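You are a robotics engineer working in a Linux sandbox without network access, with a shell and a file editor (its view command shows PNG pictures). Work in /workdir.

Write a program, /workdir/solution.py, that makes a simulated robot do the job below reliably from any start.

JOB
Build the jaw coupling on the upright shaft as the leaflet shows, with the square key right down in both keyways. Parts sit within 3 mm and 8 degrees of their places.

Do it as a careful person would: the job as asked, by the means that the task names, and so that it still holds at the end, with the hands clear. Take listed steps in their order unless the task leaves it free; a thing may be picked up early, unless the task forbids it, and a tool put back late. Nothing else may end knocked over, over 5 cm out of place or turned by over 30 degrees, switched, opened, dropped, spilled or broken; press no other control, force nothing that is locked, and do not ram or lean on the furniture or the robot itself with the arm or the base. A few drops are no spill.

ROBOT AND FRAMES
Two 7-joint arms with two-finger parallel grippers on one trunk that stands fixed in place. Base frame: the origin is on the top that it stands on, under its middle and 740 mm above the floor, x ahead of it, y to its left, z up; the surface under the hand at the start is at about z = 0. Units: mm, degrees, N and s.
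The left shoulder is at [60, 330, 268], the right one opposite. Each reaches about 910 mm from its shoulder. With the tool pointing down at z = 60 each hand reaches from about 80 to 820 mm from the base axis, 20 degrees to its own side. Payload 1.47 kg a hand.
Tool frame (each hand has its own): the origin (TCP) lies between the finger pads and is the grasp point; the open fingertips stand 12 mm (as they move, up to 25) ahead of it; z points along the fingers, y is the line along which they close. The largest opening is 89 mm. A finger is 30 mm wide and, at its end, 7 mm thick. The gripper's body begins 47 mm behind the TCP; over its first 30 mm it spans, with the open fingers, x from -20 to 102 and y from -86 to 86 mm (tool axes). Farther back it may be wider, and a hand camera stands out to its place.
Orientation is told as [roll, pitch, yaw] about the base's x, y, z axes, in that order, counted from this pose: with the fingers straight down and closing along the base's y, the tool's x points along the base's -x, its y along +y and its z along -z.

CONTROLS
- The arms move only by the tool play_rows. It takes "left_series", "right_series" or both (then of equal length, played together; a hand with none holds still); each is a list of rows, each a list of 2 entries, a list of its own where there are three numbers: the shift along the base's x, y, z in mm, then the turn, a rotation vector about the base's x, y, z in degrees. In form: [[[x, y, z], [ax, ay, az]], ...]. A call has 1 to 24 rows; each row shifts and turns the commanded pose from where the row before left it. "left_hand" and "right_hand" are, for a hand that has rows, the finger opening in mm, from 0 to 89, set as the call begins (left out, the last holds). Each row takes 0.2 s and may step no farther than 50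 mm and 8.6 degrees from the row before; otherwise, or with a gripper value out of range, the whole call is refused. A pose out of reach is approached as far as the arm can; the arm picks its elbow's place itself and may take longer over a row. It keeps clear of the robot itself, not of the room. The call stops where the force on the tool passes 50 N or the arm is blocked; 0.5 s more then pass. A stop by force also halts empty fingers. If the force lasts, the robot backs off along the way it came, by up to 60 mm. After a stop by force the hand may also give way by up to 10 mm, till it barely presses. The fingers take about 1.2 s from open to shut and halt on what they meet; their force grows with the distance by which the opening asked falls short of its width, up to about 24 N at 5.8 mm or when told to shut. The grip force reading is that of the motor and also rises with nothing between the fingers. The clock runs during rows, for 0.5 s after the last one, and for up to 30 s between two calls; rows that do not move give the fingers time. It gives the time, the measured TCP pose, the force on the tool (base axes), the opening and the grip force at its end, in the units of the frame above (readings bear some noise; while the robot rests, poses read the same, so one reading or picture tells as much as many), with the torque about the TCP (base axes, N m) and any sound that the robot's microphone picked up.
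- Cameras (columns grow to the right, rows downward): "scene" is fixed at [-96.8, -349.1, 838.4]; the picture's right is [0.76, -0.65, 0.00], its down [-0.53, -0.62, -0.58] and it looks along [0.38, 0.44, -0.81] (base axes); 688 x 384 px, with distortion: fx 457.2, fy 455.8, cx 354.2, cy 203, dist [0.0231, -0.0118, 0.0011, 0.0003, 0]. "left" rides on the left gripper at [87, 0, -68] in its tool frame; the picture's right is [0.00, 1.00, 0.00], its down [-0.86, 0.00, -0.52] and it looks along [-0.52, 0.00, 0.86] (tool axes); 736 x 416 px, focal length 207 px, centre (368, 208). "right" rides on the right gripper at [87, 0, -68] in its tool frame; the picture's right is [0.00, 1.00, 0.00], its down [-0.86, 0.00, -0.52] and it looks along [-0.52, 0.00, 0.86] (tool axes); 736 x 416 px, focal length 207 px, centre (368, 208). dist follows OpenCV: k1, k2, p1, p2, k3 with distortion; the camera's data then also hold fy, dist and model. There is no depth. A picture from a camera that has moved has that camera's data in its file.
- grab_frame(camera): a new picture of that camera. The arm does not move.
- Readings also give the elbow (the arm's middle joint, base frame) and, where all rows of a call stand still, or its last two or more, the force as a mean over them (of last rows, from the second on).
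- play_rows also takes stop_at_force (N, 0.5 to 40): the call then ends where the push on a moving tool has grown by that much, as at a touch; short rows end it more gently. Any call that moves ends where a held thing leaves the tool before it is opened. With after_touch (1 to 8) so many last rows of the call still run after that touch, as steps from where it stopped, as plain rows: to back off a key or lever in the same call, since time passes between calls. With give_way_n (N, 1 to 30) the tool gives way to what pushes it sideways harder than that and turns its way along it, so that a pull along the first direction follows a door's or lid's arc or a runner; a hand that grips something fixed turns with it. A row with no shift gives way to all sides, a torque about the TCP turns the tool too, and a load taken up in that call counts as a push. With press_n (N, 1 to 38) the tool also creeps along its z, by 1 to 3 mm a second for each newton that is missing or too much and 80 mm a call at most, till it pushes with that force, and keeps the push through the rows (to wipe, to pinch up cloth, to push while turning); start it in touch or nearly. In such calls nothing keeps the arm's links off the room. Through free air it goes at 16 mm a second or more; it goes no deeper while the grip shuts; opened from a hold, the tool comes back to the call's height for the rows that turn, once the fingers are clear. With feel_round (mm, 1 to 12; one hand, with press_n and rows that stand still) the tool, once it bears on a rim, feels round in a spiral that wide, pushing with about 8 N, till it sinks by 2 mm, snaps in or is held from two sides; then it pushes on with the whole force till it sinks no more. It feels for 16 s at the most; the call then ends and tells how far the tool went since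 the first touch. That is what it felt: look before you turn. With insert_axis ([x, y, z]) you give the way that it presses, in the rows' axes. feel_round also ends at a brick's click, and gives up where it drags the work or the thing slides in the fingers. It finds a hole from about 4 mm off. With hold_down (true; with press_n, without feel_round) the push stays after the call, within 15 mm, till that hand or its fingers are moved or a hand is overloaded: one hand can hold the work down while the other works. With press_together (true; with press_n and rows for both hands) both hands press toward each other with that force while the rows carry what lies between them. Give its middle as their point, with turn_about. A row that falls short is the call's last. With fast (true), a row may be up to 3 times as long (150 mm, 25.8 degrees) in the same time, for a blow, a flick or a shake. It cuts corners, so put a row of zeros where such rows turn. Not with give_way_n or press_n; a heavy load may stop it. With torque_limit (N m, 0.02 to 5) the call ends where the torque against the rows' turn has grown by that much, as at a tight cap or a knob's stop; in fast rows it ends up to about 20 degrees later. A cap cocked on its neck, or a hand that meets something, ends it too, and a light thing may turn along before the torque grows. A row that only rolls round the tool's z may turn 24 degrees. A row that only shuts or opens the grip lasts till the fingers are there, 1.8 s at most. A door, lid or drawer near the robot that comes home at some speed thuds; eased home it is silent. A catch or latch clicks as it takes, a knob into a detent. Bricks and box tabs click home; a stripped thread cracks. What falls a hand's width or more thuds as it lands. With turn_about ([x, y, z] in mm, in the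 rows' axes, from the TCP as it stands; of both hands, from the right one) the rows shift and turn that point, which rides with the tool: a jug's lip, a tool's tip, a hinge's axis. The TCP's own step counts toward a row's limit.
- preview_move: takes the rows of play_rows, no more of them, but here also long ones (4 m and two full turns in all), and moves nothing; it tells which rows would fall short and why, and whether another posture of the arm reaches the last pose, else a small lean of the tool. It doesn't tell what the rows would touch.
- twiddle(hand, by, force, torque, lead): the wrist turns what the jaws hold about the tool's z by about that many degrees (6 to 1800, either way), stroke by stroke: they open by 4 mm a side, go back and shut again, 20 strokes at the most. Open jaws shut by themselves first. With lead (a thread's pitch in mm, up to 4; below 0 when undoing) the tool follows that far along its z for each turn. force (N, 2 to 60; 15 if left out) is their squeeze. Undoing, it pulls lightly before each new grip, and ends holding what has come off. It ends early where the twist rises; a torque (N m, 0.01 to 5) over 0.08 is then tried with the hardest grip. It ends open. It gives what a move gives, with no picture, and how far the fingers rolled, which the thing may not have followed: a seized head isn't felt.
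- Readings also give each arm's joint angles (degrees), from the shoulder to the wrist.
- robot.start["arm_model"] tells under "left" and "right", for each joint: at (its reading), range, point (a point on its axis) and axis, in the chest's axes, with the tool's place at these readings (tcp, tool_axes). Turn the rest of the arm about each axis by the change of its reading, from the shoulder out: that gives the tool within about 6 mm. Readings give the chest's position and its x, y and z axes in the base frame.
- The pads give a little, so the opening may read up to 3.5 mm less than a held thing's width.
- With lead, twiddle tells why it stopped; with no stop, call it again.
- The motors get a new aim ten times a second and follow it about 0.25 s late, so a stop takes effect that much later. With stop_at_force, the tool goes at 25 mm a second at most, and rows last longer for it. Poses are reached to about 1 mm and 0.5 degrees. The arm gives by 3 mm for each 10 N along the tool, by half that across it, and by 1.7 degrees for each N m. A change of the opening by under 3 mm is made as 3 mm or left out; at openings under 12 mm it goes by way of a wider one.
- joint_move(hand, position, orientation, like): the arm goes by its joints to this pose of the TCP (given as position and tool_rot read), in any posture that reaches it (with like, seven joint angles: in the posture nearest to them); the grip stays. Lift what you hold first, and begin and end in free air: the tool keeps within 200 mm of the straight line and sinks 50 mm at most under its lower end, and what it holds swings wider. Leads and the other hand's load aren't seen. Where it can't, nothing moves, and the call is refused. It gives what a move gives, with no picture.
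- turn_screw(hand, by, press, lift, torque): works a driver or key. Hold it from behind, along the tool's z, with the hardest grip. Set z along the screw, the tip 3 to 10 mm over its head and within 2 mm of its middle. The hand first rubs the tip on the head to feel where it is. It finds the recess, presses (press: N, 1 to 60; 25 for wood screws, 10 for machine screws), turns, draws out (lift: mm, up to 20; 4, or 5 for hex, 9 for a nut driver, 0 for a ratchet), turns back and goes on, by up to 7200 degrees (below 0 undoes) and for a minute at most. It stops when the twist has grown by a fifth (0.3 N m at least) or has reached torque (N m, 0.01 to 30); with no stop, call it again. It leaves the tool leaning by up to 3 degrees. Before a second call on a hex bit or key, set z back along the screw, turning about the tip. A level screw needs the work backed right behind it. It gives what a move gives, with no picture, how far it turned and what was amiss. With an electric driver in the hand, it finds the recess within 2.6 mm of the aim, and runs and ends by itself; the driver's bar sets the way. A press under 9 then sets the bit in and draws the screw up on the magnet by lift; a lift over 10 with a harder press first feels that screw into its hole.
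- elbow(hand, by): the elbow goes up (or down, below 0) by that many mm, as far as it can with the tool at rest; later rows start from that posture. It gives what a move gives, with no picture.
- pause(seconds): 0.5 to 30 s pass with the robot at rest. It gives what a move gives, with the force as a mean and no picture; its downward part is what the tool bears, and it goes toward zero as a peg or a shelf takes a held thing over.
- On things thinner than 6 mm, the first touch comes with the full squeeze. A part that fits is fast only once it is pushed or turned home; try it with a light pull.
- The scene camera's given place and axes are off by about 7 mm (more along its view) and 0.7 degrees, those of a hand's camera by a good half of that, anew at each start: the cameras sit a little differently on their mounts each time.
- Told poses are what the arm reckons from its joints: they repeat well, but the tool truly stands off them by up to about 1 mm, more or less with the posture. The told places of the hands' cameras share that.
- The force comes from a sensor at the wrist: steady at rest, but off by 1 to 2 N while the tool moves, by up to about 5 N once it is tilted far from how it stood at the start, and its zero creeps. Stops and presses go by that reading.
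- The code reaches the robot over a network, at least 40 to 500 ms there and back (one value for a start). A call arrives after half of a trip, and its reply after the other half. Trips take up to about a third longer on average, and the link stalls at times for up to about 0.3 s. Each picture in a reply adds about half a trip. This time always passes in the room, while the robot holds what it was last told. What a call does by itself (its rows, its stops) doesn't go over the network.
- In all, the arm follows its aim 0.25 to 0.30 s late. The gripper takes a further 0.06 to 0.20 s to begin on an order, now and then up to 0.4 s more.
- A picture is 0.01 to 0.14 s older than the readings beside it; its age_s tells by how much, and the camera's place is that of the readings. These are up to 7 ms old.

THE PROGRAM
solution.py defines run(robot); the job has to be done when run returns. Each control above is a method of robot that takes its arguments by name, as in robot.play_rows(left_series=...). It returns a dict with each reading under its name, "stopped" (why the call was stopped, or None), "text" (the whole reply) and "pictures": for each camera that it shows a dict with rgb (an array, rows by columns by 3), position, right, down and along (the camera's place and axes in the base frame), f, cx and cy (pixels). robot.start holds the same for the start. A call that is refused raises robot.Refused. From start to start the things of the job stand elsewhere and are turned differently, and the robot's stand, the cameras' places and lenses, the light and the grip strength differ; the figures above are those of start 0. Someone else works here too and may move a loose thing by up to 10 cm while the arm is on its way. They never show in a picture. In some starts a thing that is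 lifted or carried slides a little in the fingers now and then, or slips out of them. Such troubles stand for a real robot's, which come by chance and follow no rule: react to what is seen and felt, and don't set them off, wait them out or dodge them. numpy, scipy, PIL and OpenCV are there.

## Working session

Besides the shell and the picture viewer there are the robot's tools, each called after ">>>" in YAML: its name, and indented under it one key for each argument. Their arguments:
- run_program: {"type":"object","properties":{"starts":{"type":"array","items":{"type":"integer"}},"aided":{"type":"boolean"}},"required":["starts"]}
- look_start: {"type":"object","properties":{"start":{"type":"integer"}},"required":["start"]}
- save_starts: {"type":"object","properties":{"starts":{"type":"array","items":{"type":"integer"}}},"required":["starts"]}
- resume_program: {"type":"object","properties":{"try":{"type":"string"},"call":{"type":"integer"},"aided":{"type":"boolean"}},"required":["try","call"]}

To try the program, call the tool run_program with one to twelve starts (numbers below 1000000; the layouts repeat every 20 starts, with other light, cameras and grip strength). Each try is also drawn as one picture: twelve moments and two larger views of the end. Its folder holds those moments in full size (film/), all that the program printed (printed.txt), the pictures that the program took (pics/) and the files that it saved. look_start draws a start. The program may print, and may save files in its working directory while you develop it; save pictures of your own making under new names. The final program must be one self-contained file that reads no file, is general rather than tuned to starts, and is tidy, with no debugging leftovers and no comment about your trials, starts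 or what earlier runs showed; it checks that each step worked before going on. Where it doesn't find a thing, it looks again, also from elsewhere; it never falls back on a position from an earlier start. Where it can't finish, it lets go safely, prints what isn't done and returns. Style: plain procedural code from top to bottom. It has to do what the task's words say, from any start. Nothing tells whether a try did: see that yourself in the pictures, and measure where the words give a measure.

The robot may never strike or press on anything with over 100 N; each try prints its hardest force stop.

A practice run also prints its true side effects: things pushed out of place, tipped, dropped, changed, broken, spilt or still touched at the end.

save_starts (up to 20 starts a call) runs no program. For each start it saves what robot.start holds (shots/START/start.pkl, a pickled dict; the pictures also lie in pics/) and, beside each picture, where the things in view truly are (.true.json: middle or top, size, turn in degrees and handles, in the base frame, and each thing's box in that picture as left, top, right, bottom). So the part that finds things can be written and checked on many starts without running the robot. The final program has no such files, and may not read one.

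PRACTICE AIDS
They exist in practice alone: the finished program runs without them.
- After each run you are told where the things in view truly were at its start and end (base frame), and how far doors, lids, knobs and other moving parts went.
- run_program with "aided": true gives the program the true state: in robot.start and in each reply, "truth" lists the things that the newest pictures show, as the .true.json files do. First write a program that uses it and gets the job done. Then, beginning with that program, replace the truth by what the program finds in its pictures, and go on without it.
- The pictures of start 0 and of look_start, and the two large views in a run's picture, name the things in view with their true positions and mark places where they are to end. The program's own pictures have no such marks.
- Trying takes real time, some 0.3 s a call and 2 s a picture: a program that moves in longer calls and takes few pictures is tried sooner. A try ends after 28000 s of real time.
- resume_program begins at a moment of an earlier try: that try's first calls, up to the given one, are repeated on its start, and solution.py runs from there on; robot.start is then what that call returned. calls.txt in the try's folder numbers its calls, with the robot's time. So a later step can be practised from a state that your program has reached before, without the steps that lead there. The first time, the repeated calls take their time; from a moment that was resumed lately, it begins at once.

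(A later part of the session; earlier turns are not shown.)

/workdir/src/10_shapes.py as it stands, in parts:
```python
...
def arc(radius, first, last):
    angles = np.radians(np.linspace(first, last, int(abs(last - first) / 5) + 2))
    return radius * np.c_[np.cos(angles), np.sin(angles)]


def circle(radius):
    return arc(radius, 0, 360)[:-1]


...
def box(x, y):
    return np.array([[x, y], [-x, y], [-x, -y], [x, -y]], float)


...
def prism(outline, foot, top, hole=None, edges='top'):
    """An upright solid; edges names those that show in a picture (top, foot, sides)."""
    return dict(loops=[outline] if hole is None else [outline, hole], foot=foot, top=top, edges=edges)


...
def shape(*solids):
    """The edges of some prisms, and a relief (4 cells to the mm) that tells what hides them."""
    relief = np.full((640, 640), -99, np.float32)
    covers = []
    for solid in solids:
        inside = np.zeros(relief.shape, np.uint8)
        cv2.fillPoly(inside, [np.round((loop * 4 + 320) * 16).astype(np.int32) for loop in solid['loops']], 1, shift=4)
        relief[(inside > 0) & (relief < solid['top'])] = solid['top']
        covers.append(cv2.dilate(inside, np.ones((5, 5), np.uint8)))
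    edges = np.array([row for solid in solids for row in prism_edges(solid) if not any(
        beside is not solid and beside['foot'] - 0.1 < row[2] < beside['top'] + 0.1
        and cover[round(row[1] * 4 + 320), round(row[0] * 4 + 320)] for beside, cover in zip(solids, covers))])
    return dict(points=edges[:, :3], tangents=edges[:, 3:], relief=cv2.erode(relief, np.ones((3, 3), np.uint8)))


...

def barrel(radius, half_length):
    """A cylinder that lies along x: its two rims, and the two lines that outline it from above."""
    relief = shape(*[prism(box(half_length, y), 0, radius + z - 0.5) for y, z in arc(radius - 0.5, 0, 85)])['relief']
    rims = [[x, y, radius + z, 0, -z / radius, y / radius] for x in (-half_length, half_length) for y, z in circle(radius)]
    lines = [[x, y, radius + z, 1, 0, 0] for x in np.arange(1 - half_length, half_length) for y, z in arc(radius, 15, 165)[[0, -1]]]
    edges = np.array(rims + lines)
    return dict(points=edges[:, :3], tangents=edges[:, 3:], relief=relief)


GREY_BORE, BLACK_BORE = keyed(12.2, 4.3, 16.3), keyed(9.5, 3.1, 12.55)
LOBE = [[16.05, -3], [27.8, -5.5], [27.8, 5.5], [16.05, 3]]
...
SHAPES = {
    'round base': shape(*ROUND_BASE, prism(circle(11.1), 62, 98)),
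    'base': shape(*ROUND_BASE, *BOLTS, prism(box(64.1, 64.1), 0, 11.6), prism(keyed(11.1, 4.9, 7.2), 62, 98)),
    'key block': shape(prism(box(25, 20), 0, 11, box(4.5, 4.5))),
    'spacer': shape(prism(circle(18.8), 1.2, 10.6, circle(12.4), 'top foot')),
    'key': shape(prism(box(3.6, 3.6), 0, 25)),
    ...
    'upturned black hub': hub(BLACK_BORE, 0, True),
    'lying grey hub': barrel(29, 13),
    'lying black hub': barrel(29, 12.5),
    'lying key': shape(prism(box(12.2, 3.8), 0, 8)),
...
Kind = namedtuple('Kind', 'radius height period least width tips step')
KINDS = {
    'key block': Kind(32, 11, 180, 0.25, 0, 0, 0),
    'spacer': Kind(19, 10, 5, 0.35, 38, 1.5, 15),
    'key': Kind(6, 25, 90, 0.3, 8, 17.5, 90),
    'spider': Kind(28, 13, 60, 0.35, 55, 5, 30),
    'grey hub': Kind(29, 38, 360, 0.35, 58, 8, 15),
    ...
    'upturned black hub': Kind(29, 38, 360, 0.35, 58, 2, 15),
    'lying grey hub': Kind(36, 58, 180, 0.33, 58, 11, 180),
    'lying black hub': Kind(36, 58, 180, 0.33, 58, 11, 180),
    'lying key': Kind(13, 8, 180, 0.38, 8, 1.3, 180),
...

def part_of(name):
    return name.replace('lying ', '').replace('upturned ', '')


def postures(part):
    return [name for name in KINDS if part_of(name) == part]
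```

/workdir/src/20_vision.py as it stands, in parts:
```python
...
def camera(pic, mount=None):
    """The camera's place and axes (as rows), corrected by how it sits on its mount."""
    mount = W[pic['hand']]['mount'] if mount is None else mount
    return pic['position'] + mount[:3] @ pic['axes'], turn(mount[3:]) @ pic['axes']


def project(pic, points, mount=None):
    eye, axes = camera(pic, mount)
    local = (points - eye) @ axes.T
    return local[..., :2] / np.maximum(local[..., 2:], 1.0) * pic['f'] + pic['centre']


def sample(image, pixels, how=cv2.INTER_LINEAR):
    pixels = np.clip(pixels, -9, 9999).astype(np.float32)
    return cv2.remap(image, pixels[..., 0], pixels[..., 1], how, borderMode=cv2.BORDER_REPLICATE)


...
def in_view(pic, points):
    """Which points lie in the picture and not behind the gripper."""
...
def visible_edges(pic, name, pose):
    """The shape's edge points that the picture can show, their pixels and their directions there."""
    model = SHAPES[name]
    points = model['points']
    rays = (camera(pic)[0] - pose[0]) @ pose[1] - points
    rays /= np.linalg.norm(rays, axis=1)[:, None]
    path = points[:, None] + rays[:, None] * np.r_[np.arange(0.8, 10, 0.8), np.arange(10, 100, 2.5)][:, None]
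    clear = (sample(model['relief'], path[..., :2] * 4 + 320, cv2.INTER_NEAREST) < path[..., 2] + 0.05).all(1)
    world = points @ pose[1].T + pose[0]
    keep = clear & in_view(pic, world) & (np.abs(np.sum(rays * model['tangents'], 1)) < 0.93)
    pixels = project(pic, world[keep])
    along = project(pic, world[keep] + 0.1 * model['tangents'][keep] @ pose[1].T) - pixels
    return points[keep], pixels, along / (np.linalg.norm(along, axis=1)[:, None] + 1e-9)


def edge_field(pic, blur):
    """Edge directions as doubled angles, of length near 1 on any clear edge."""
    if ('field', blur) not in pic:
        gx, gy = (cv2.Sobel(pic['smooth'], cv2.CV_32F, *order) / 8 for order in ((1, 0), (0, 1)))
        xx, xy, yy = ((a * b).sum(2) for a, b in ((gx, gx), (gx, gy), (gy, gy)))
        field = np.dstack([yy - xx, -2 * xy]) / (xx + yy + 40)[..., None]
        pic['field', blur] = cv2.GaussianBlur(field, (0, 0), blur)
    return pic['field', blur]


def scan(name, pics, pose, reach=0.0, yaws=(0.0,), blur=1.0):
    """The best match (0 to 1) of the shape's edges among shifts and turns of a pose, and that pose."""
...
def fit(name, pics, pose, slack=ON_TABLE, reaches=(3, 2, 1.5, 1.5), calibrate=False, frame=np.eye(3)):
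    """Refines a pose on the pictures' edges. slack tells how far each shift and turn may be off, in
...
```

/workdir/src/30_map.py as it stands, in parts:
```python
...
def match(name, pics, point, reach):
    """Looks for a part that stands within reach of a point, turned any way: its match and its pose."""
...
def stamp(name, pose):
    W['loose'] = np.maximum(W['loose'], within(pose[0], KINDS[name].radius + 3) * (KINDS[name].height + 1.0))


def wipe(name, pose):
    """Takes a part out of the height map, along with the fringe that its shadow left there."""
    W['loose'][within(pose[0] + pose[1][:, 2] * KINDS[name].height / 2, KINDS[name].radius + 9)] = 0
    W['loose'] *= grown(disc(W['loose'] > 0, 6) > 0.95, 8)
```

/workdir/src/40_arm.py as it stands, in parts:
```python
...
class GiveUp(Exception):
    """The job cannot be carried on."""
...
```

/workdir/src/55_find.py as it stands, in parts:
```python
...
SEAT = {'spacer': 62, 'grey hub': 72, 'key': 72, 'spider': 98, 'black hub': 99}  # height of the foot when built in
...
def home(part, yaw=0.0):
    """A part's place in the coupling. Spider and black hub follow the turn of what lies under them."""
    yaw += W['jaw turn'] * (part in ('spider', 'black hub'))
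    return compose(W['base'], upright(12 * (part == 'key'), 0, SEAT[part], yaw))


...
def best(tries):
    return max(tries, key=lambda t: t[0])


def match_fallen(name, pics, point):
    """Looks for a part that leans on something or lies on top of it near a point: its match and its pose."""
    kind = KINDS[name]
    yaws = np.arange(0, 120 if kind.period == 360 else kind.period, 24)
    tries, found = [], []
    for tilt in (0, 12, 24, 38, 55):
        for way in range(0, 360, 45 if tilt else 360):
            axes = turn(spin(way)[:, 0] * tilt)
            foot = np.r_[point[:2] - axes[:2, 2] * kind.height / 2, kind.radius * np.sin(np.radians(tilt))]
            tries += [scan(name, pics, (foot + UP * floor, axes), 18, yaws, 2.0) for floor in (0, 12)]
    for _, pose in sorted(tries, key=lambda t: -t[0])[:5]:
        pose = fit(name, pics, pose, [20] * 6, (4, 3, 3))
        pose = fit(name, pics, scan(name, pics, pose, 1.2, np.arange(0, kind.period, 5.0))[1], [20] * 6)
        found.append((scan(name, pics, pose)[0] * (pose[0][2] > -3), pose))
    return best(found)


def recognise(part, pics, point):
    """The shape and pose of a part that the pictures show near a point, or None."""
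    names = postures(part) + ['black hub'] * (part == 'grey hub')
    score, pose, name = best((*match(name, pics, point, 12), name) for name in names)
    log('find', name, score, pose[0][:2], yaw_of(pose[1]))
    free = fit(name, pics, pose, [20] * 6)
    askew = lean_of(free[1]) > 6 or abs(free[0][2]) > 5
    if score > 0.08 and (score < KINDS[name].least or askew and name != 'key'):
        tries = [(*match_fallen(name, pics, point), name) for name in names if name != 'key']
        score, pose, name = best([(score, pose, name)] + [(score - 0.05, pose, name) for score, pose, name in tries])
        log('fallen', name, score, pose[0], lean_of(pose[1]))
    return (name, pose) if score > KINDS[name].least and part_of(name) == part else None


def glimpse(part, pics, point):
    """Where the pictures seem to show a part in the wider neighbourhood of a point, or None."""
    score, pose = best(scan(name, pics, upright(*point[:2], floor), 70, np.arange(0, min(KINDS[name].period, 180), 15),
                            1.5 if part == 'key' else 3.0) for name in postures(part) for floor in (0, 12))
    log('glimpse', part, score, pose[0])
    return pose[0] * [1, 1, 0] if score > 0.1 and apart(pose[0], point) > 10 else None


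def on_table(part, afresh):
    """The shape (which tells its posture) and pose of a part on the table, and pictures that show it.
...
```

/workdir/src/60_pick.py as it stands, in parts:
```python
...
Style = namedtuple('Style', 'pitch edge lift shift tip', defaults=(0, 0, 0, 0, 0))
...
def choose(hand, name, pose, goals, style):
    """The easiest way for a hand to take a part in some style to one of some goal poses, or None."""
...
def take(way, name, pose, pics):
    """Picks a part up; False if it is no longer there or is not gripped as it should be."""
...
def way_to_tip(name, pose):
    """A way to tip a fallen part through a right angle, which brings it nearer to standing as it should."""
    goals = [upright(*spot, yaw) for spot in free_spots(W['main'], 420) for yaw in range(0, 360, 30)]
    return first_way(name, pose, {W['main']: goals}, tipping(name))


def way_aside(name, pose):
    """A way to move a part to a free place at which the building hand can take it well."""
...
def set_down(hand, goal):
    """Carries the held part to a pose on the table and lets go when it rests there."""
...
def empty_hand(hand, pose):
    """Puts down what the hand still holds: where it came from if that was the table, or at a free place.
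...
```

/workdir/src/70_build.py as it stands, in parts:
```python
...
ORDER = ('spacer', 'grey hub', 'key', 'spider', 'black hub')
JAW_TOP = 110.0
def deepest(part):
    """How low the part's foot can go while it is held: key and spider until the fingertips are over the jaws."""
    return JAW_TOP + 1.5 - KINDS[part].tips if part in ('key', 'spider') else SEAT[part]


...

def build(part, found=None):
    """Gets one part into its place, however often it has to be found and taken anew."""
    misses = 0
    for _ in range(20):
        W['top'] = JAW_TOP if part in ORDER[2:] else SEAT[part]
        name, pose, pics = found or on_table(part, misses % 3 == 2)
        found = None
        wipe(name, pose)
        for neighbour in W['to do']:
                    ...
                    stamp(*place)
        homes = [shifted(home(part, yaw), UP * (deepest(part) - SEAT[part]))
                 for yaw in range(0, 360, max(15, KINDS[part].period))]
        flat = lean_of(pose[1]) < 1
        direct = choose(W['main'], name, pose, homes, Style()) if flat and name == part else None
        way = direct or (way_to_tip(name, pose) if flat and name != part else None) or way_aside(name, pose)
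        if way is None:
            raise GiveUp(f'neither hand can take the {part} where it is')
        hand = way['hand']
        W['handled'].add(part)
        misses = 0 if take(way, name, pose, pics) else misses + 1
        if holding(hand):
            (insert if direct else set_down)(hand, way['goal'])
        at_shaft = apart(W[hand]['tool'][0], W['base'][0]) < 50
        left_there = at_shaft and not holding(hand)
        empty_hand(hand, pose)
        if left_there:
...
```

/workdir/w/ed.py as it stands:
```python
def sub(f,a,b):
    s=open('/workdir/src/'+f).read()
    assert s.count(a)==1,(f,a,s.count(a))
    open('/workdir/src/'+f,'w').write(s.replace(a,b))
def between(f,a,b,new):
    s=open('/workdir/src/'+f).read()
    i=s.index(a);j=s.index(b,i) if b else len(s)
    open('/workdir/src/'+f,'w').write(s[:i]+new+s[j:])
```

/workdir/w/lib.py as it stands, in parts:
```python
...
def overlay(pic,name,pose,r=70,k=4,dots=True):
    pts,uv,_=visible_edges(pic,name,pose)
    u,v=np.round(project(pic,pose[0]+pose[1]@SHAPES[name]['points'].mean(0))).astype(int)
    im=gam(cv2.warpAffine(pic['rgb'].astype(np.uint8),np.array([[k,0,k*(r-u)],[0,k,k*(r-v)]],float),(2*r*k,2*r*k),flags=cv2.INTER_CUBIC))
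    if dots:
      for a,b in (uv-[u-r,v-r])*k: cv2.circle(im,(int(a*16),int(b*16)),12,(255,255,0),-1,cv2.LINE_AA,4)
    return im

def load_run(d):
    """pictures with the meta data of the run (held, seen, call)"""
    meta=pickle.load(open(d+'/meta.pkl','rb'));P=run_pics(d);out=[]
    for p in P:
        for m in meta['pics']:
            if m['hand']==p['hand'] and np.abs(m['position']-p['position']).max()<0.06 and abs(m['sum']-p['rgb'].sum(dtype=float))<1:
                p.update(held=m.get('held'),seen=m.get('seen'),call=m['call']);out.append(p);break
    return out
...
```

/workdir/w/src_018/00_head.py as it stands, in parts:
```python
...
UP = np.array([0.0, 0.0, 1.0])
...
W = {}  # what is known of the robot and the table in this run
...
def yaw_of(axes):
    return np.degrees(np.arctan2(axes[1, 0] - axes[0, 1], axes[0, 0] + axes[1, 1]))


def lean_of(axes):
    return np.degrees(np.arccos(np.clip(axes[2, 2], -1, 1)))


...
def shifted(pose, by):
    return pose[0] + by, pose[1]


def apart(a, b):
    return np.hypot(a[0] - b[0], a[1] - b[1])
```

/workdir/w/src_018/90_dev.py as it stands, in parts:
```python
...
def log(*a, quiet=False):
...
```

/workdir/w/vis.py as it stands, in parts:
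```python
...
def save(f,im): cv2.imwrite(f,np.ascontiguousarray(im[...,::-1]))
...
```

```bash
cd /workdir && cat > w/g1.py <<'EOF'
exec(open('w/lib.py').read())
ims=[]
for run,a,b,pt in (('021_start129',195,208,[83,25,0]),):
    P=load_run('runs/'+run);pics=[p for p in P if a<=p['call']<=b and p['tag'][0] in('look_at','<listcomp>')];print([(p['call'],p['tag']) for p in pics])
    s,pose=match('lying grey hub',pics[:2],np.array(pt,float),12);print(s,pose[0])
    ims+=[overlay(p,'lying grey hub',pose,60,3) for p in pics]
print(open('runs/021_start125/log.txt').read()[-900:])
save('w/a.png',mosaic(ims,4))
EOF
python3 w/g1.py; grep -h "lying .* hub" runs/0*/log.txt | grep find | awk '$6>0.25' | head -40
```

```text
[(198, ['look_at', 'on_table', 'build']), (202, ['look_at', 'on_table', 'build']), (205, ['look_at', 'on_table', 'build']), (208, ['look_at', 'on_table', 'build'])]
0.2739493217549548 [83.3  28.53  0.  ]
,8.2) None
172 set spacer (0.1,0.3,5.7)
182 find spacer 0.79 (241,-97) -4.0
187 again 0.75 (0,0,0)
190 again 0.61 (0,0,0)
193 took r spacer (0,0,0) 38.0 (-0.6,0.2,26)
199 grip 0.59 (0,0.3,1.6) (0,0,-0.1)
202 over (0.3,0.2,0.1)
204 down 61.4 (-5.1,-2.3,11) (0.3,0)
215 shaft spacer 0.39 (0.1,-0.1,0.6) 1.1
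215 seated True (0.2,0) -0.06
221 find grey hub 0.49 (433,-205) -43.7
226 again 0.46 (0,0,0)
229 again 0.45 (0,0,0)
232 took r grey hub (0,0,0) 58.0 (0.1,0,29)
236 !! DROP grey hub 69 (65,19,111)
246 find lying grey hub 0.09 (340,-237) -168.5
246 fallen lying grey hub 0.18 (341,-223,14) 20.8
246 glimpse grey hub 0.14 (286,-251,12)
253 find lying grey hub 0.20 (292,-260) 14.9
253 fallen lying grey hub 0.31 (305,-243,27) 55.1
253 glimpse grey hub 0.20 (283,-242,12)
282 find black hub 0.52 (409,-475) -147.8
282 glimpse grey hub 0.21 (408,-475,0)
288 find lying grey hub 0.45 (380,-420) 176.5

493 find lying black hub 0.57 (248,110) 61.1
251 find lying grey hub 0.36 (320,-141) 119.5
522 find lying black hub 0.54 (311,-112) 119.8
549 find lying black hub 0.59 (303,-107) 120.8
576 find lying black hub 0.64 (304,-107) 121.0
288 find lying grey hub 0.45 (380,-420) 176.5
202 find lying grey hub 0.28 (83,29) 88.5
```

View /workdir/w/a.png

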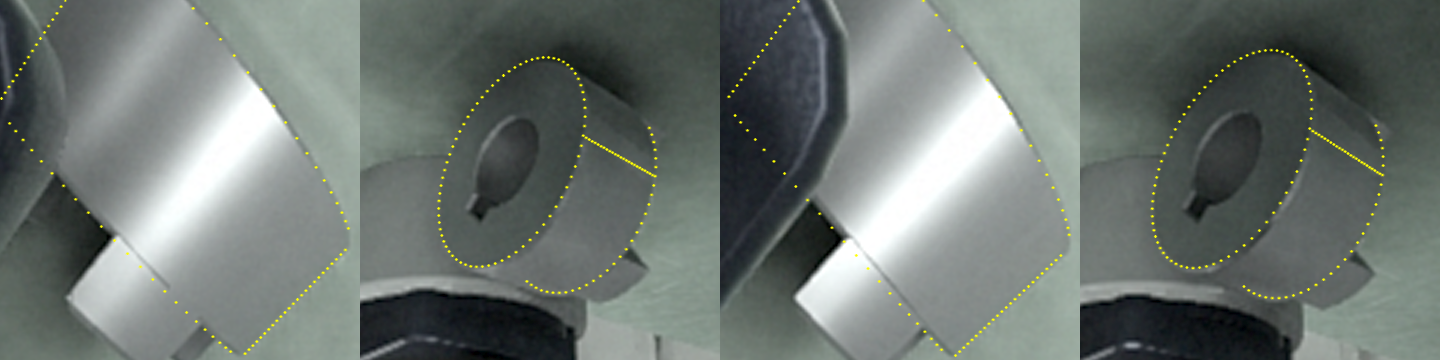

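```bash
cd /workdir && cp -r src w/src_021 && grep -H "lying .* hub" runs/0*/log.txt | grep " find " | awk '$6>0.25'; python3 - <<'EOF'
exec(open('/workdir/w/ed.py').read())
sub('10_shapes.py',"""    return dict(points=edges[:, :3], tangents=edges[:, 3:], relief=cv2.erode(relief, np.ones((3, 3), np.uint8)))
""","""    return dict(points=edges[:, :3], tangents=edges[:, 3:], normals=np.zeros((len(edges), 3)),
                relief=cv2.erode(relief, np.ones((3, 3), np.uint8)))
""")
between('10_shapes.py','def barrel(','GREY_BORE, BLACK_BORE =','''def barrel(radius, bore, half_length):
    """A tube that lies along x: its rims, and lines on its side that show where they are seen at a graze."""
    relief = shape(*[prism(box(half_length, y), 0, radius + z - 0.5) for y, z in arc(radius - 0.5, 0, 85)])['relief']
    rims = [[x, r * y, radius + r * z, 0, -z, y, 0, 0, 0] for x in (-half_length, half_length)
            for r, every in ((radius, 1), (bore, 2)) for y, z in circle(1)[::every]]
    lines = [[x, radius * y, radius + radius * z, 1, 0, 0, 0, y, z] for x in np.arange(1 - half_length, half_length)
             for y, z in arc(1, 0, 180)]
    edges = np.array(rims + lines)
    return dict(points=edges[:, :3], tangents=edges[:, 3:6], normals=edges[:, 6:], relief=relief)


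''')
sub('10_shapes.py',"barrel(29, 13)","barrel(29, 12.2, 13)")
sub('10_shapes.py',"barrel(29, 12.5)","barrel(29, 9.5, 12.5)")
between('20_vision.py',"    model = SHAPES[name]\n    points = model['points']","def edge_field","""    model = SHAPES[name]
    rays = (camera(pic)[0] - pose[0]) @ pose[1] - model['points']
    rays /= np.linalg.norm(rays, axis=1)[:, None]
    keep = (np.abs(np.sum(rays * model['tangents'], 1)) < 0.93) & (np.abs(np.sum(rays * model['normals'], 1)) < 0.043)
    points, tangents, rays = model['points'][keep], model['tangents'][keep], rays[keep]
    path = points[:, None] + rays[:, None] * np.r_[np.arange(0.8, 10, 0.8), np.arange(10, 100, 2.5)][:, None]
    clear = (sample(model['relief'], path[..., :2] * 4 + 320, cv2.INTER_NEAREST) < path[..., 2] + 0.05).all(1)
    world = points @ pose[1].T + pose[0]
    keep = clear & in_view(pic, world)
    pixels = project(pic, world[keep])
    along = project(pic, world[keep] + 0.1 * tangents[keep] @ pose[1].T) - pixels
    return points[keep], pixels, along / (np.linalg.norm(along, axis=1)[:, None] + 1e-9)


""")
EOF
```

```text
runs/015_start83/log.txt:493 find lying black hub 0.57 (248,110) 61.1
runs/021_start120/log.txt:251 find lying grey hub 0.36 (320,-141) 119.5
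runs/021_start120/log.txt:522 find lying black hub 0.54 (311,-112) 119.8
runs/021_start120/log.txt:549 find lying black hub 0.59 (303,-107) 120.8
runs/021_start120/log.txt:576 find lying black hub 0.64 (304,-107) 121.0
runs/021_start125/log.txt:288 find lying grey hub 0.45 (380,-420) 176.5
runs/021_start129/log.txt:202 find lying grey hub 0.28 (83,29) 88.5
```

```bash
cd /workdir && cat > w/g2.py <<'EOF'
exec(open('w/lib.py').read())
ims=[]
def buried(name,pose):
    pts=(SHAPES[name]['points']@pose[1].T+pose[0]-W['base'][0])@W['base'][1]
    return np.mean(sample(SHAPES['base']['relief'],pts[None,:,:2]*4+320,cv2.INTER_NEAREST)[0]>pts[:,2]+4)
for run,call,pt,name in (('015_start83',493,[248,110,0],'lying black hub'),('021_start120',251,[320,-141,0],'lying grey hub'),('021_start120',522,[311,-112,0],'lying black hub'),('021_start125',288,[380,-420,0],'lying grey hub'),('021_start129',202,[83,29,0],'lying grey hub'),
   ('021_start129',158,[285,31,0],'lying grey hub'),('021_start129',164,[315,8,0],'lying grey hub'),('021_start129',214,[411,157,0],'lying grey hub'),('021_start129',251,[315,8,0],'lying grey hub'),('021_start125',253,[286,-251,0],'lying grey hub'),('021_start131',220,[324,41,0],'lying grey hub')):
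    P=load_run('runs/'+run);pics=[p for p in P if p['call']<=call and p['tag'][0]=='look_at'][-2:]
    s,pose=match(name,pics,np.array(pt,float),12)
    free=fit(name,pics,pose,[20]*6)
    t=time.time();s2,p2=match_fallen(name,pics,np.array(pt,float))
    print(run,call,name,'%.2f'%s,pose[0],'bur %.2f'%buried(name,pose),'free',free[0],'%.1f'%lean_of(free[1]),'| fallen %.2f'%s2,p2[0],'%.1f'%lean_of(p2[1]),'bur %.2f'%buried(name,p2),'%.1fs'%(time.time()-t))
    ims+=[overlay(p,name,pose,60,2) for p in pics]
save('w/a.png',mosaic(ims,6))
EOF
python3 w/g2.py
```

```text
015_start83 493 lying black hub 0.55 [248.21 110.04   0.  ] bur 0.00 free [250.33 109.04   0.96] 4.9 | fallen 0.62 [244.94 111.93   1.24] 7.2 bur 0.00 4.6s
021_start120 251 lying grey hub 0.35 [ 320.06 -141.07   -0.  ] bur 0.00 free [ 321.45 -140.19    0.06] 3.4 | fallen 0.35 [ 325.68 -137.76    0.66] 13.2 bur 0.00 5.0s
021_start120 522 lying black hub 0.53 [ 310.91 -111.94   -0.  ] bur 0.00 free [ 315.06 -109.58    1.54] 9.1 | fallen 0.60 [ 321.9  -105.88    4.55] 25.2 bur 0.00 4.4s
021_start125 288 lying grey hub 0.42 [ 379.87 -420.47    0.  ] bur 0.00 free [ 380.19 -414.47    1.26] 12.1 | fallen 0.44 [ 380.16 -414.17    1.39] 12.6 bur 0.00 4.6s
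021_start129 202 lying grey hub 0.32 [83.27 28.51  0.  ] bur 0.00 free [82.38 27.15  0.81] 2.3 | fallen 0.35 [57.7  28.24 16.05] 62.0 bur 0.00 4.6s
021_start129 158 lying grey hub 0.19 [285.02  30.51   0.  ] bur 0.04 free [283.78  31.61  -2.79] 1.6 | fallen 0.42 [284.56   4.98  26.57] 50.6 bur 0.00 4.8s
021_start129 164 lying grey hub 0.23 [325.58  -0.11  -0.  ] bur 0.61 free [327.8    1.62  -0.36] 5.5 | fallen 0.32 [333.41 -25.13  42.48] 53.8 bur 0.07 4.6s
021_start129 214 lying grey hub 0.21 [417.25 156.71  -0.  ] bur 0.00 free [412.01 156.52  -1.45] 6.2 | fallen 0.34 [412.57 154.57   7.5 ] 8.9 bur 0.00 3.5s
021_start129 251 lying grey hub 0.23 [325.73   0.02   0.  ] bur 0.62 free [325.78   0.4    0.71] 0.6 | fallen 0.34 [354.02   7.3   44.25] 64.8 bur 0.11 3.7s
021_start125 253 lying grey hub 0.21 [ 284.34 -238.26   -0.  ] bur 0.52 free [ 284.76 -239.49    1.22] 1.7 | fallen 0.36 [ 269.35 -267.26   44.89] 60.7 bur 0.09 4.0s
021_start131 220 lying grey hub 0.20 [328.37  47.28   0.  ] bur 0.02 free [328.73  48.45   0.14] 2.2 | fallen 0.38 [332.16  47.84  15.7 ] 39.2 bur 0.01 4.1s
```

View /workdir/w/a.png

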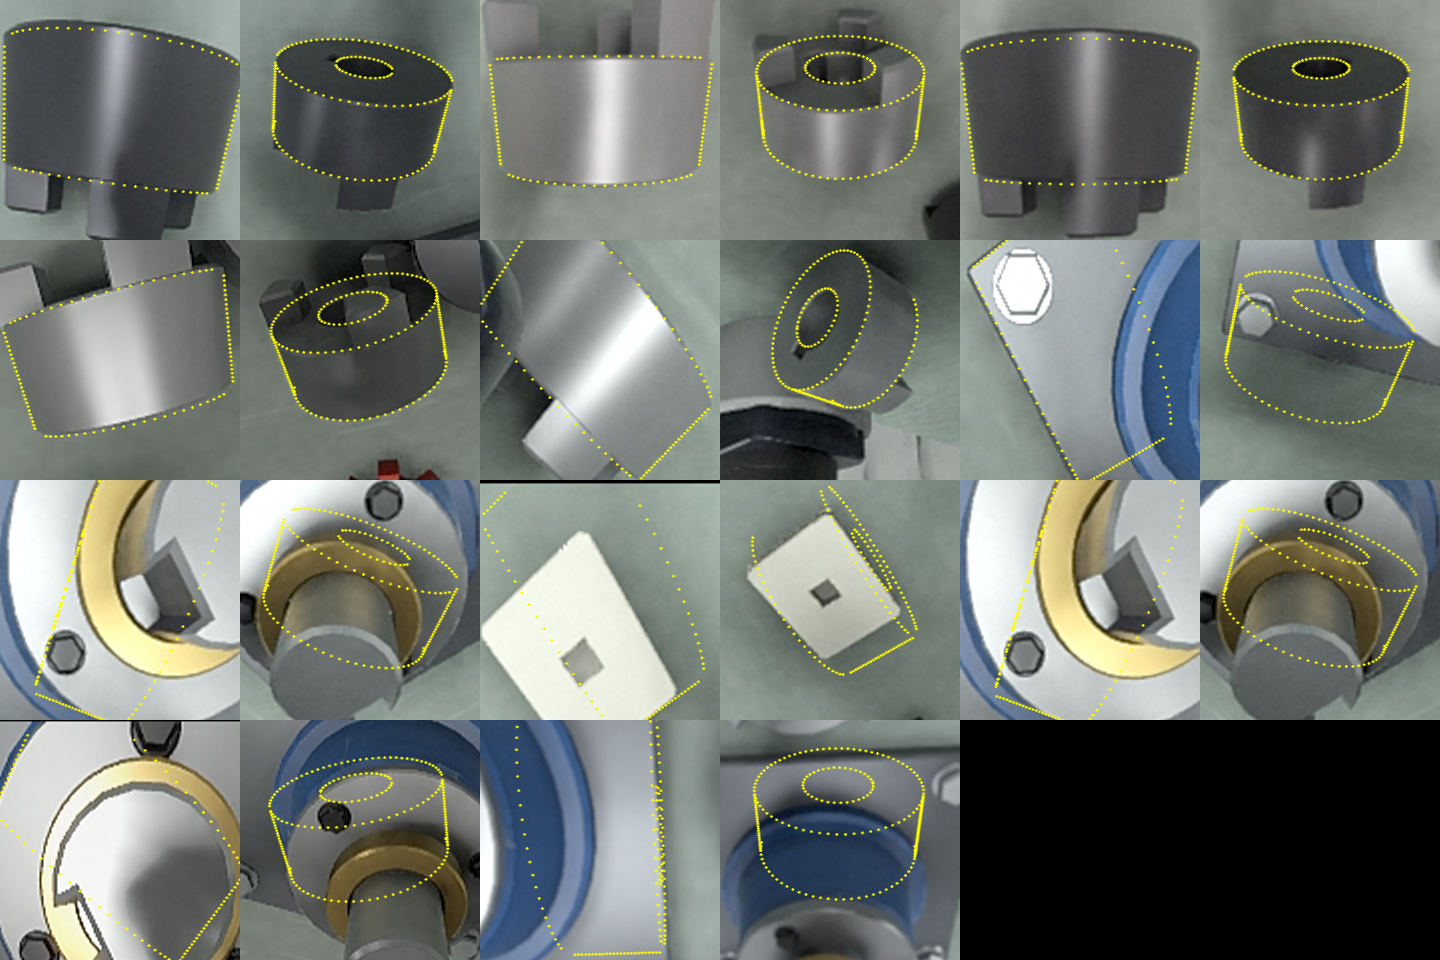

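```bash
cd /workdir && python3 - <<'EOF'
exec(open('/workdir/w/ed.py').read())
sub('10_shapes.py',"'lying grey hub': Kind(36, 58, 180, 0.33,","'lying grey hub': Kind(36, 58, 180, 0.28,")
sub('10_shapes.py',"'lying black hub': Kind(36, 58, 180, 0.33,","'lying black hub': Kind(36, 58, 180, 0.28,")
sub('55_find.py',"found.append((scan(name, pics, pose)[0] * (pose[0][2] > -3), pose))","found.append((scan(name, pics, pose)[0] * (pose[0][2] > -3 and lean_of(pose[1]) < 60), pose))")
between('55_find.py',"def recognise(","def glimpse(",'''def recognise(part, pics, point):
    """The shape and pose of a part that the pictures show near a point, or None."""
    names = postures(part) + ['black hub'] * (part == 'grey hub')
    score, pose, name = best((*match(name, pics, point, 12), name) for name in names)
    log('find', name, score, pose[0][:2], yaw_of(pose[1]))
    free = fit(name, pics, pose, [20] * 6)
    askew = name in MAY_LEAN and (lean_of(free[1]) > 6 or abs(free[0][2]) > 5)
    if score > 0.08 and (score < KINDS[name].least or askew):
        tries = [(*match_fallen(name, pics, point), name) for name in names if name in MAY_LEAN]
        score, pose, name = best([(score, pose, name)] + [(score - 0.05, pose, name) for score, pose, name in tries])
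        log('fallen', name, score, pose[0], lean_of(pose[1]))
    return (name, pose) if score > KINDS[name].least and part_of(name) == part else None


''')
sub('10_shapes.py',"""

def part_of(name):""","""MAY_LEAN = ('spacer', 'spider', 'grey hub', 'black hub', 'upturned grey hub', 'upturned black hub', 'lying key')


def part_of(name):""")
between('70_build.py',"def build(part","        hand = way['hand']",'''def single_out(name, pose):
    """Brings the height map up to date with the other parts, and leaves this one out of it."""
    wipe(name, pose)
    for part in W['to do']:
        for place in W['places'][part][:1]:
            if part != part_of(name) and apart(place[1][0], pose[0]) > 20:
                stamp(*place)


def make_room(part, point):
    """Moves aside another part that is in the fingers' way at a point. False if there is none to move."""
    for neighbour in W['to do']:
        if neighbour != part and any(apart(pose[0], point) < 100 for _, pose in W['places'][neighbour][:1]):
            name, pose, pics = on_table(neighbour, False)
            single_out(name, pose)
            way = way_aside(name, pose)
            if way:
                W['handled'].add(neighbour)
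                if take(way, name, pose, pics):
                    set_down(way['hand'], way['goal'])
                empty_hand(way['hand'], pose)
                return True
    return False


def build(part, found=None):
    """Gets one part into its place, however often it has to be found and taken anew."""
    misses = stuck = 0
    for _ in range(20):
        W['top'] = JAW_TOP if part in ORDER[2:] else SEAT[part]
        name, pose, pics = found or on_table(part, misses % 3 == 2)
        found = None
        single_out(name, pose)
        homes = [shifted(home(part, yaw), UP * (deepest(part) - SEAT[part]))
                 for yaw in range(0, 360, max(15, KINDS[part].period))]
        flat = lean_of(pose[1]) < 1
        direct = choose(W['main'], name, pose, homes, Style()) if flat and name == part else None
        way = direct or (way_to_tip(name, pose) if flat and name != part else None) or way_aside(name, pose)
        if way is None:
            log('!!', 'no way', name, pose[0])
            stuck += 1
            if stuck > 3:
                raise GiveUp(f'neither hand can take the {part} where it is')
            misses = 0 if make_room(part, pose[0]) else 2
            continue
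''')
EOF
sed -n 110,135p src/10_shapes.py; ./build.sh 90_dev
```

```text
    'spacer': Kind(19, 10, 5, 0.35, 38, 1.5, 15),
    'key': Kind(6, 25, 90, 0.3, 8, 17.5, 90),
    'spider': Kind(28, 13, 60, 0.35, 55, 5, 30),
    'grey hub': Kind(29, 38, 360, 0.35, 58, 8, 15),
    'black hub': Kind(29, 38, 360, 0.35, 58, 16, 15),
    'upturned grey hub': Kind(29, 38, 360, 0.35, 58, 7, 15),
    'upturned black hub': Kind(29, 38, 360, 0.35, 58, 2, 15),
    'lying grey hub': Kind(36, 58, 180, 0.28, 58, 11, 180),
    'lying black hub': Kind(36, 58, 180, 0.28, 58, 11, 180),
    'lying key': Kind(13, 8, 180, 0.38, 8, 1.3, 180),
}
MAY_LEAN = ('spacer', 'spider', 'grey hub', 'black hub', 'upturned grey hub', 'upturned black hub', 'lying key')


def part_of(name):
    return name.replace('lying ', '').replace('upturned ', '')


def postures(part):
    return [name for name in KINDS if part_of(name) == part]
```

>>> run_program:
  starts: [140,141,142,143,144,145,146,147,148,149]

```text
start 140: the program ran to its end; ended at 414 s after 252 calls; force stops 0; side effects: none; picture: runs/022_start140/film.png
truly, at the start (base frame, mm): brass spacer middle [454.0, 42.0, 5.0], turned 77.0 degrees; grey jaw hub middle [283.0, 237.0, 19.0], turned 49.0 degrees; square key middle [456.0, 163.0, 13.0], turned 145.0 degrees; red spider middle [231.0, -211.0, 7.0], turned -164.0 degrees; black jaw hub middle [213.0, -101.0, 19.0], turned -114.0 degrees; key block middle [405.0, 250.0, 6.0], turned -90.0 degrees; leaflet middle [656.0, 44.0, 133.0], turned -95.0 degrees
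truly, at the end (base frame, mm): grey jaw hub middle [335.0, 100.0, 91.0], turned -90.0 degrees; red spider middle [335.0, 100.0, 105.0], turned -150.0 degrees; black jaw hub middle [335.0, 100.0, 118.0], turned -90.0 degrees; key block middle [405.0, 250.0, 6.0], turned -90.0 degrees
The coupling is built.

start 141: the program ran to its end; ended at 494 s after 335 calls; force stops 0; side effects: none; picture: runs/022_start141/film.png
truly, at the start (base frame, mm): brass spacer middle [180.0, -374.0, 5.0], turned -7.0 degrees; grey jaw hub middle [135.0, -192.0, 19.0], turned -79.0 degrees; square key middle [235.0, -135.0, 13.0], turned 77.0 degrees; red spider middle [301.0, -395.0, 7.0], turned 140.0 degrees; black jaw hub middle [384.0, -581.0, 19.0], turned 82.0 degrees; key block middle [355.0, -100.0, 6.0], turned -90.0 degrees
truly, at the end (base frame, mm): brass spacer middle [285.0, -250.0, 67.0], turned 27.0 degrees; grey jaw hub middle [285.0, -250.0, 91.0], turned -90.0 degrees; square key middle [273.0, -250.0, 85.0], turned 0.0 degrees; red spider middle [285.0, -250.0, 105.0], turned 150.0 degrees; black jaw hub middle [285.0, -250.0, 118.0], turned -90.0 degrees; leaflet middle [624.0, -336.0, 133.0], turned -91.0 degrees
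The coupling is built.

start 142: the program ran to its end; ended at 370 s after 259 calls; force stops 0; side effects: none; picture: runs/022_start142/film.png
truly, at the start (base frame, mm): brass spacer middle [328.0, 75.0, 5.0], turned 146.0 degrees; grey jaw hub middle [345.0, 226.0, 19.0], turned 67.0 degrees; square key middle [252.0, -13.0, 13.0], turned -145.0 degrees; red spider middle [438.0, -186.0, 7.0], turned -123.0 degrees; black jaw hub middle [343.0, -270.0, 19.0], turned 74.0 degrees; leaflet middle [621.0, -128.0, 133.0], turned -87.0 degrees; key block middle [405.0, 50.0, 6.0], turned -90.0 degrees
truly, at the end (base frame, mm): brass spacer middle [335.0, -100.0, 67.0], turned 151.0 degrees; grey jaw hub middle [335.0, -100.0, 91.0], turned -89.0 degrees; square key middle [323.0, -100.0, 85.0], turned 90.0 degrees; red spider middle [335.0, -99.0, 105.0], turned -89.0 degrees; black jaw hub middle [335.0, -99.0, 118.0], turned -88.0 degrees
The coupling is built.

start 143: the program ran to its end; ended at 710 s after 637 calls; force stops 0; side effects: none; picture: runs/022_start143/film.png
truly, at the start (base frame, mm): brass spacer middle [98.0, -42.0, 5.0], turned 164.0 degrees; grey jaw hub middle [183.0, 270.0, 19.0], turned 69.0 degrees; square key middle [393.0, 183.0, 13.0], turned -24.0 degrees; red spider middle [397.0, -21.0, 7.0], turned 56.0 degrees; black jaw hub middle [211.0, -257.0, 19.0], turned 105.0 degrees; key block middle [355.0, 100.0, 6.0], turned -90.0 degrees; leaflet middle [581.0, -21.0, 133.0], turned -97.0 degrees
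truly, at the end (base frame, mm): brass spacer middle [285.0, -50.0, 67.0], turned 105.0 degrees; grey jaw hub middle [285.0, -50.0, 91.0], turned -90.0 degrees; red spider middle [285.0, -50.0, 105.0], turned 90.0 degrees; black jaw hub middle [286.0, -50.0, 118.0], turned -91.0 degrees
317 !! play_rows stopped in row 13 (right hand): the held () (242,106,74) -> (272,-4.3,135)
338 !! no way lying grey hub (282,-19,0)
The coupling is built.

start 144: the program ran to its end; ended at 427 s after 277 calls; force stops 0; side effects: none; picture: runs/022_start144/film.png
truly, at the start (base frame, mm): brass spacer middle [285.0, 122.0, 5.0], turned -95.0 degrees; grey jaw hub middle [211.0, 143.0, 19.0], turned -5.0 degrees; square key middle [492.0, 219.0, 13.0], turned 176.0 degrees; red spider middle [179.0, -152.0, 7.0], turned 102.0 degrees; black jaw hub middle [470.0, -233.0, 19.0], turned -60.0 degrees; key block middle [405.0, 150.0, 6.0], turned -90.0 degrees; leaflet middle [637.0, 57.0, 133.0], turned -96.0 degrees
truly, at the end (base frame, mm): brass spacer middle [335.0, 0.0, 67.0], turned -109.0 degrees; grey jaw hub middle [335.0, 0.0, 91.0], turned -90.0 degrees; red spider middle [336.0, 0.0, 105.0], turned 149.0 degrees; black jaw hub middle [336.0, -1.0, 118.0], turned -91.0 degrees; key block middle [405.0, 150.0, 6.0], turned -90.0 degrees
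The coupling is built.

start 145: the program ran to its end; ended at 1378 s after 791 calls; force stops 0; side effects: none; picture: runs/022_start145/film.png
truly, at the start (base frame, mm): brass spacer middle [247.0, 16.0, 5.0], turned 4.0 degrees; grey jaw hub middle [434.0, -205.0, 19.0], turned 46.0 degrees; square key middle [476.0, -46.0, 13.0], turned 33.0 degrees; red spider middle [266.0, -403.0, 7.0], turned 171.0 degrees; black jaw hub middle [409.0, -474.0, 19.0], turned -55.0 degrees; leaflet middle [635.0, -190.0, 133.0], turned -83.0 degrees; key block middle [355.0, -100.0, 6.0], turned -90.0 degrees
truly, at the end (base frame, mm): grey jaw hub middle [285.0, -250.0, 91.0], turned -91.0 degrees; red spider middle [285.0, -250.0, 105.0], turned -151.0 degrees; black jaw hub middle [286.0, -250.0, 118.0], turned -91.0 degrees
108 !! play_rows stopped in row 3 (right hand): the held  () (342,48,37) -> (342,47,70)
191 !! play_rows stopped in row 3 (right hand): the held  () (433,-204,41) -> (434,-204,74)
346 !! play_rows stopped in row 11 (right hand): the held () (409,-474,82) -> (328,-327,132)
405 !! play_rows stopped in row 3 (right hand): the held  () (490,-522,49) -> (490,-522,82)
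434 !! play_rows stopped in row 7 (right hand): the held  () (430,-531,72) -> (407,-430,90)
493 !! play_rows stopped in row 1 (right hand): the held  () (419,-523,74) -> (419,-523,73)
523 !! play_rows stopped in row 6 (right hand): the arm w () (324,-69,101) -> (304,-2.5,87)
582 !! play_rows stopped in row 3 (right hand): the held  () (326,25,50) -> (326,24,82)
610 !! play_rows stopped in row 1 (right hand): the held  () (359,89,74) -> (359,88,74)
633 !! joint_move stopped (right hand): the arm was blocke () ->
666 !! play_rows stopped in row 15 (right hand): the arm  () (456,63,73) -> (392,-1.2,86)
693 !! play_rows stopped in row 1 (right hand): the held  () (455,62,74) -> (455,62,73)
716 !! joint_move stopped (right hand): the arm was blocke () ->
The coupling is built.

start 146: the program ran to its end; ended at 414 s after 257 calls; force stops 0; side effects: none; picture: runs/022_start146/film.png
truly, at the start (base frame, mm): brass spacer middle [477.0, -93.0, 5.0], turned 46.0 degrees; grey jaw hub middle [467.0, 206.0, 19.0], turned 109.0 degrees; square key middle [292.0, 9.0, 13.0], turned -157.0 degrees; red spider middle [141.0, 13.0, 7.0], turned 163.0 degrees; black jaw hub middle [338.0, -239.0, 19.0], turned -139.0 degrees; key block middle [405.0, 50.0, 6.0], turned -90.0 degrees; leaflet middle [643.0, -43.0, 133.0], turned -89.0 degrees
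truly, at the end (base frame, mm): grey jaw hub middle [335.0, -100.0, 91.0], turned -89.0 degrees; square key middle [323.0, -100.0, 85.0], turned 90.0 degrees; red spider middle [335.0, -100.0, 105.0], turned 151.0 degrees; black jaw hub middle [334.0, -99.0, 118.0], turned -89.0 degrees
The coupling is built.

start 147: the program ran to its end; ended at 525 s after 298 calls; force stops 0; side effects: none; picture: runs/022_start147/film.png
truly, at the start (base frame, mm): brass spacer middle [127.0, -26.0, 5.0], turned -2.0 degrees; grey jaw hub middle [314.0, 104.0, 19.0], turned -23.0 degrees; square key middle [153.0, -85.0, 13.0], turned 67.0 degrees; red spider middle [256.0, -490.0, 7.0], turned -55.0 degrees; black jaw hub middle [79.0, -201.0, 19.0], turned 136.0 degrees; leaflet middle [489.0, -187.0, 133.0], turned -78.0 degrees; key block middle [305.0, -50.0, 6.0], turned -90.0 degrees; square keys carton middle [680.0, -700.0, 25.0], turned -97.0 degrees
truly, at the end (base frame, mm): brass spacer middle [235.0, -200.0, 67.0], turned -43.0 degrees; grey jaw hub middle [235.0, -200.0, 91.0], turned -91.0 degrees; square key middle [223.0, -200.0, 85.0], turned -1.0 degrees; red spider middle [235.0, -199.0, 105.0], turned 29.0 degrees; black jaw hub middle [235.0, -199.0, 118.0], turned -91.0 degrees; leaflet middle [489.0, -187.0, 133.0], turned -78.0 degrees
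The coupling is built.

start 148: the program ran to its end; ended at 354 s after 252 calls; force stops 0; side effects: none; picture: runs/022_start148/film.png
truly, at the start (base frame, mm): brass spacer middle [469.0, -68.0, 5.0], turned 78.0 degrees; grey jaw hub middle [315.0, 126.0, 19.0], turned 30.0 degrees; square key middle [500.0, 160.0, 13.0], turned -95.0 degrees; red spider middle [368.0, -161.0, 7.0], turned -136.0 degrees; black jaw hub middle [250.0, -114.0, 19.0], turned 97.0 degrees; key block middle [405.0, 150.0, 6.0], turned -90.0 degrees; leaflet middle [656.0, -68.0, 133.0], turned -84.0 degrees
truly, at the end (base frame, mm): brass spacer middle [335.0, 0.0, 67.0], turned 100.0 degrees; grey jaw hub middle [335.0, 0.0, 91.0], turned -90.0 degrees; red spider middle [335.0, 0.0, 105.0], turned -90.0 degrees; black jaw hub middle [335.0, 0.0, 118.0], turned -90.0 degrees; key block middle [405.0, 150.0, 6.0], turned -90.0 degrees
The coupling is built.

start 149: the program ran to its end; ended at 422 s after 256 calls; force stops 0; side effects: none; picture: runs/022_start149/film.png
truly, at the start (base frame, mm): brass spacer middle [466.0, 70.0, 5.0], turned -16.0 degrees; grey jaw hub middle [215.0, 75.0, 19.0], turned -93.0 degrees; square key middle [483.0, 125.0, 13.0], turned 67.0 degrees; red spider middle [465.0, -160.0, 7.0], turned 1.0 degrees; black jaw hub middle [182.0, -175.0, 19.0], turned -160.0 degrees; key block middle [405.0, 150.0, 6.0], turned -90.0 degrees; leaflet middle [687.0, 90.0, 133.0], turned -99.0 degrees
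truly, at the end (base frame, mm): brass spacer middle [335.0, 0.0, 67.0], turned -16.0 degrees; grey jaw hub middle [335.0, 0.0, 91.0], turned -91.0 degrees; red spider middle [336.0, -1.0, 105.0], turned 29.0 degrees; black jaw hub middle [336.0, -1.0, 118.0], turned -90.0 degrees; key block middle [405.0, 150.0, 6.0], turned -90.0 degrees
The coupling is built.
```

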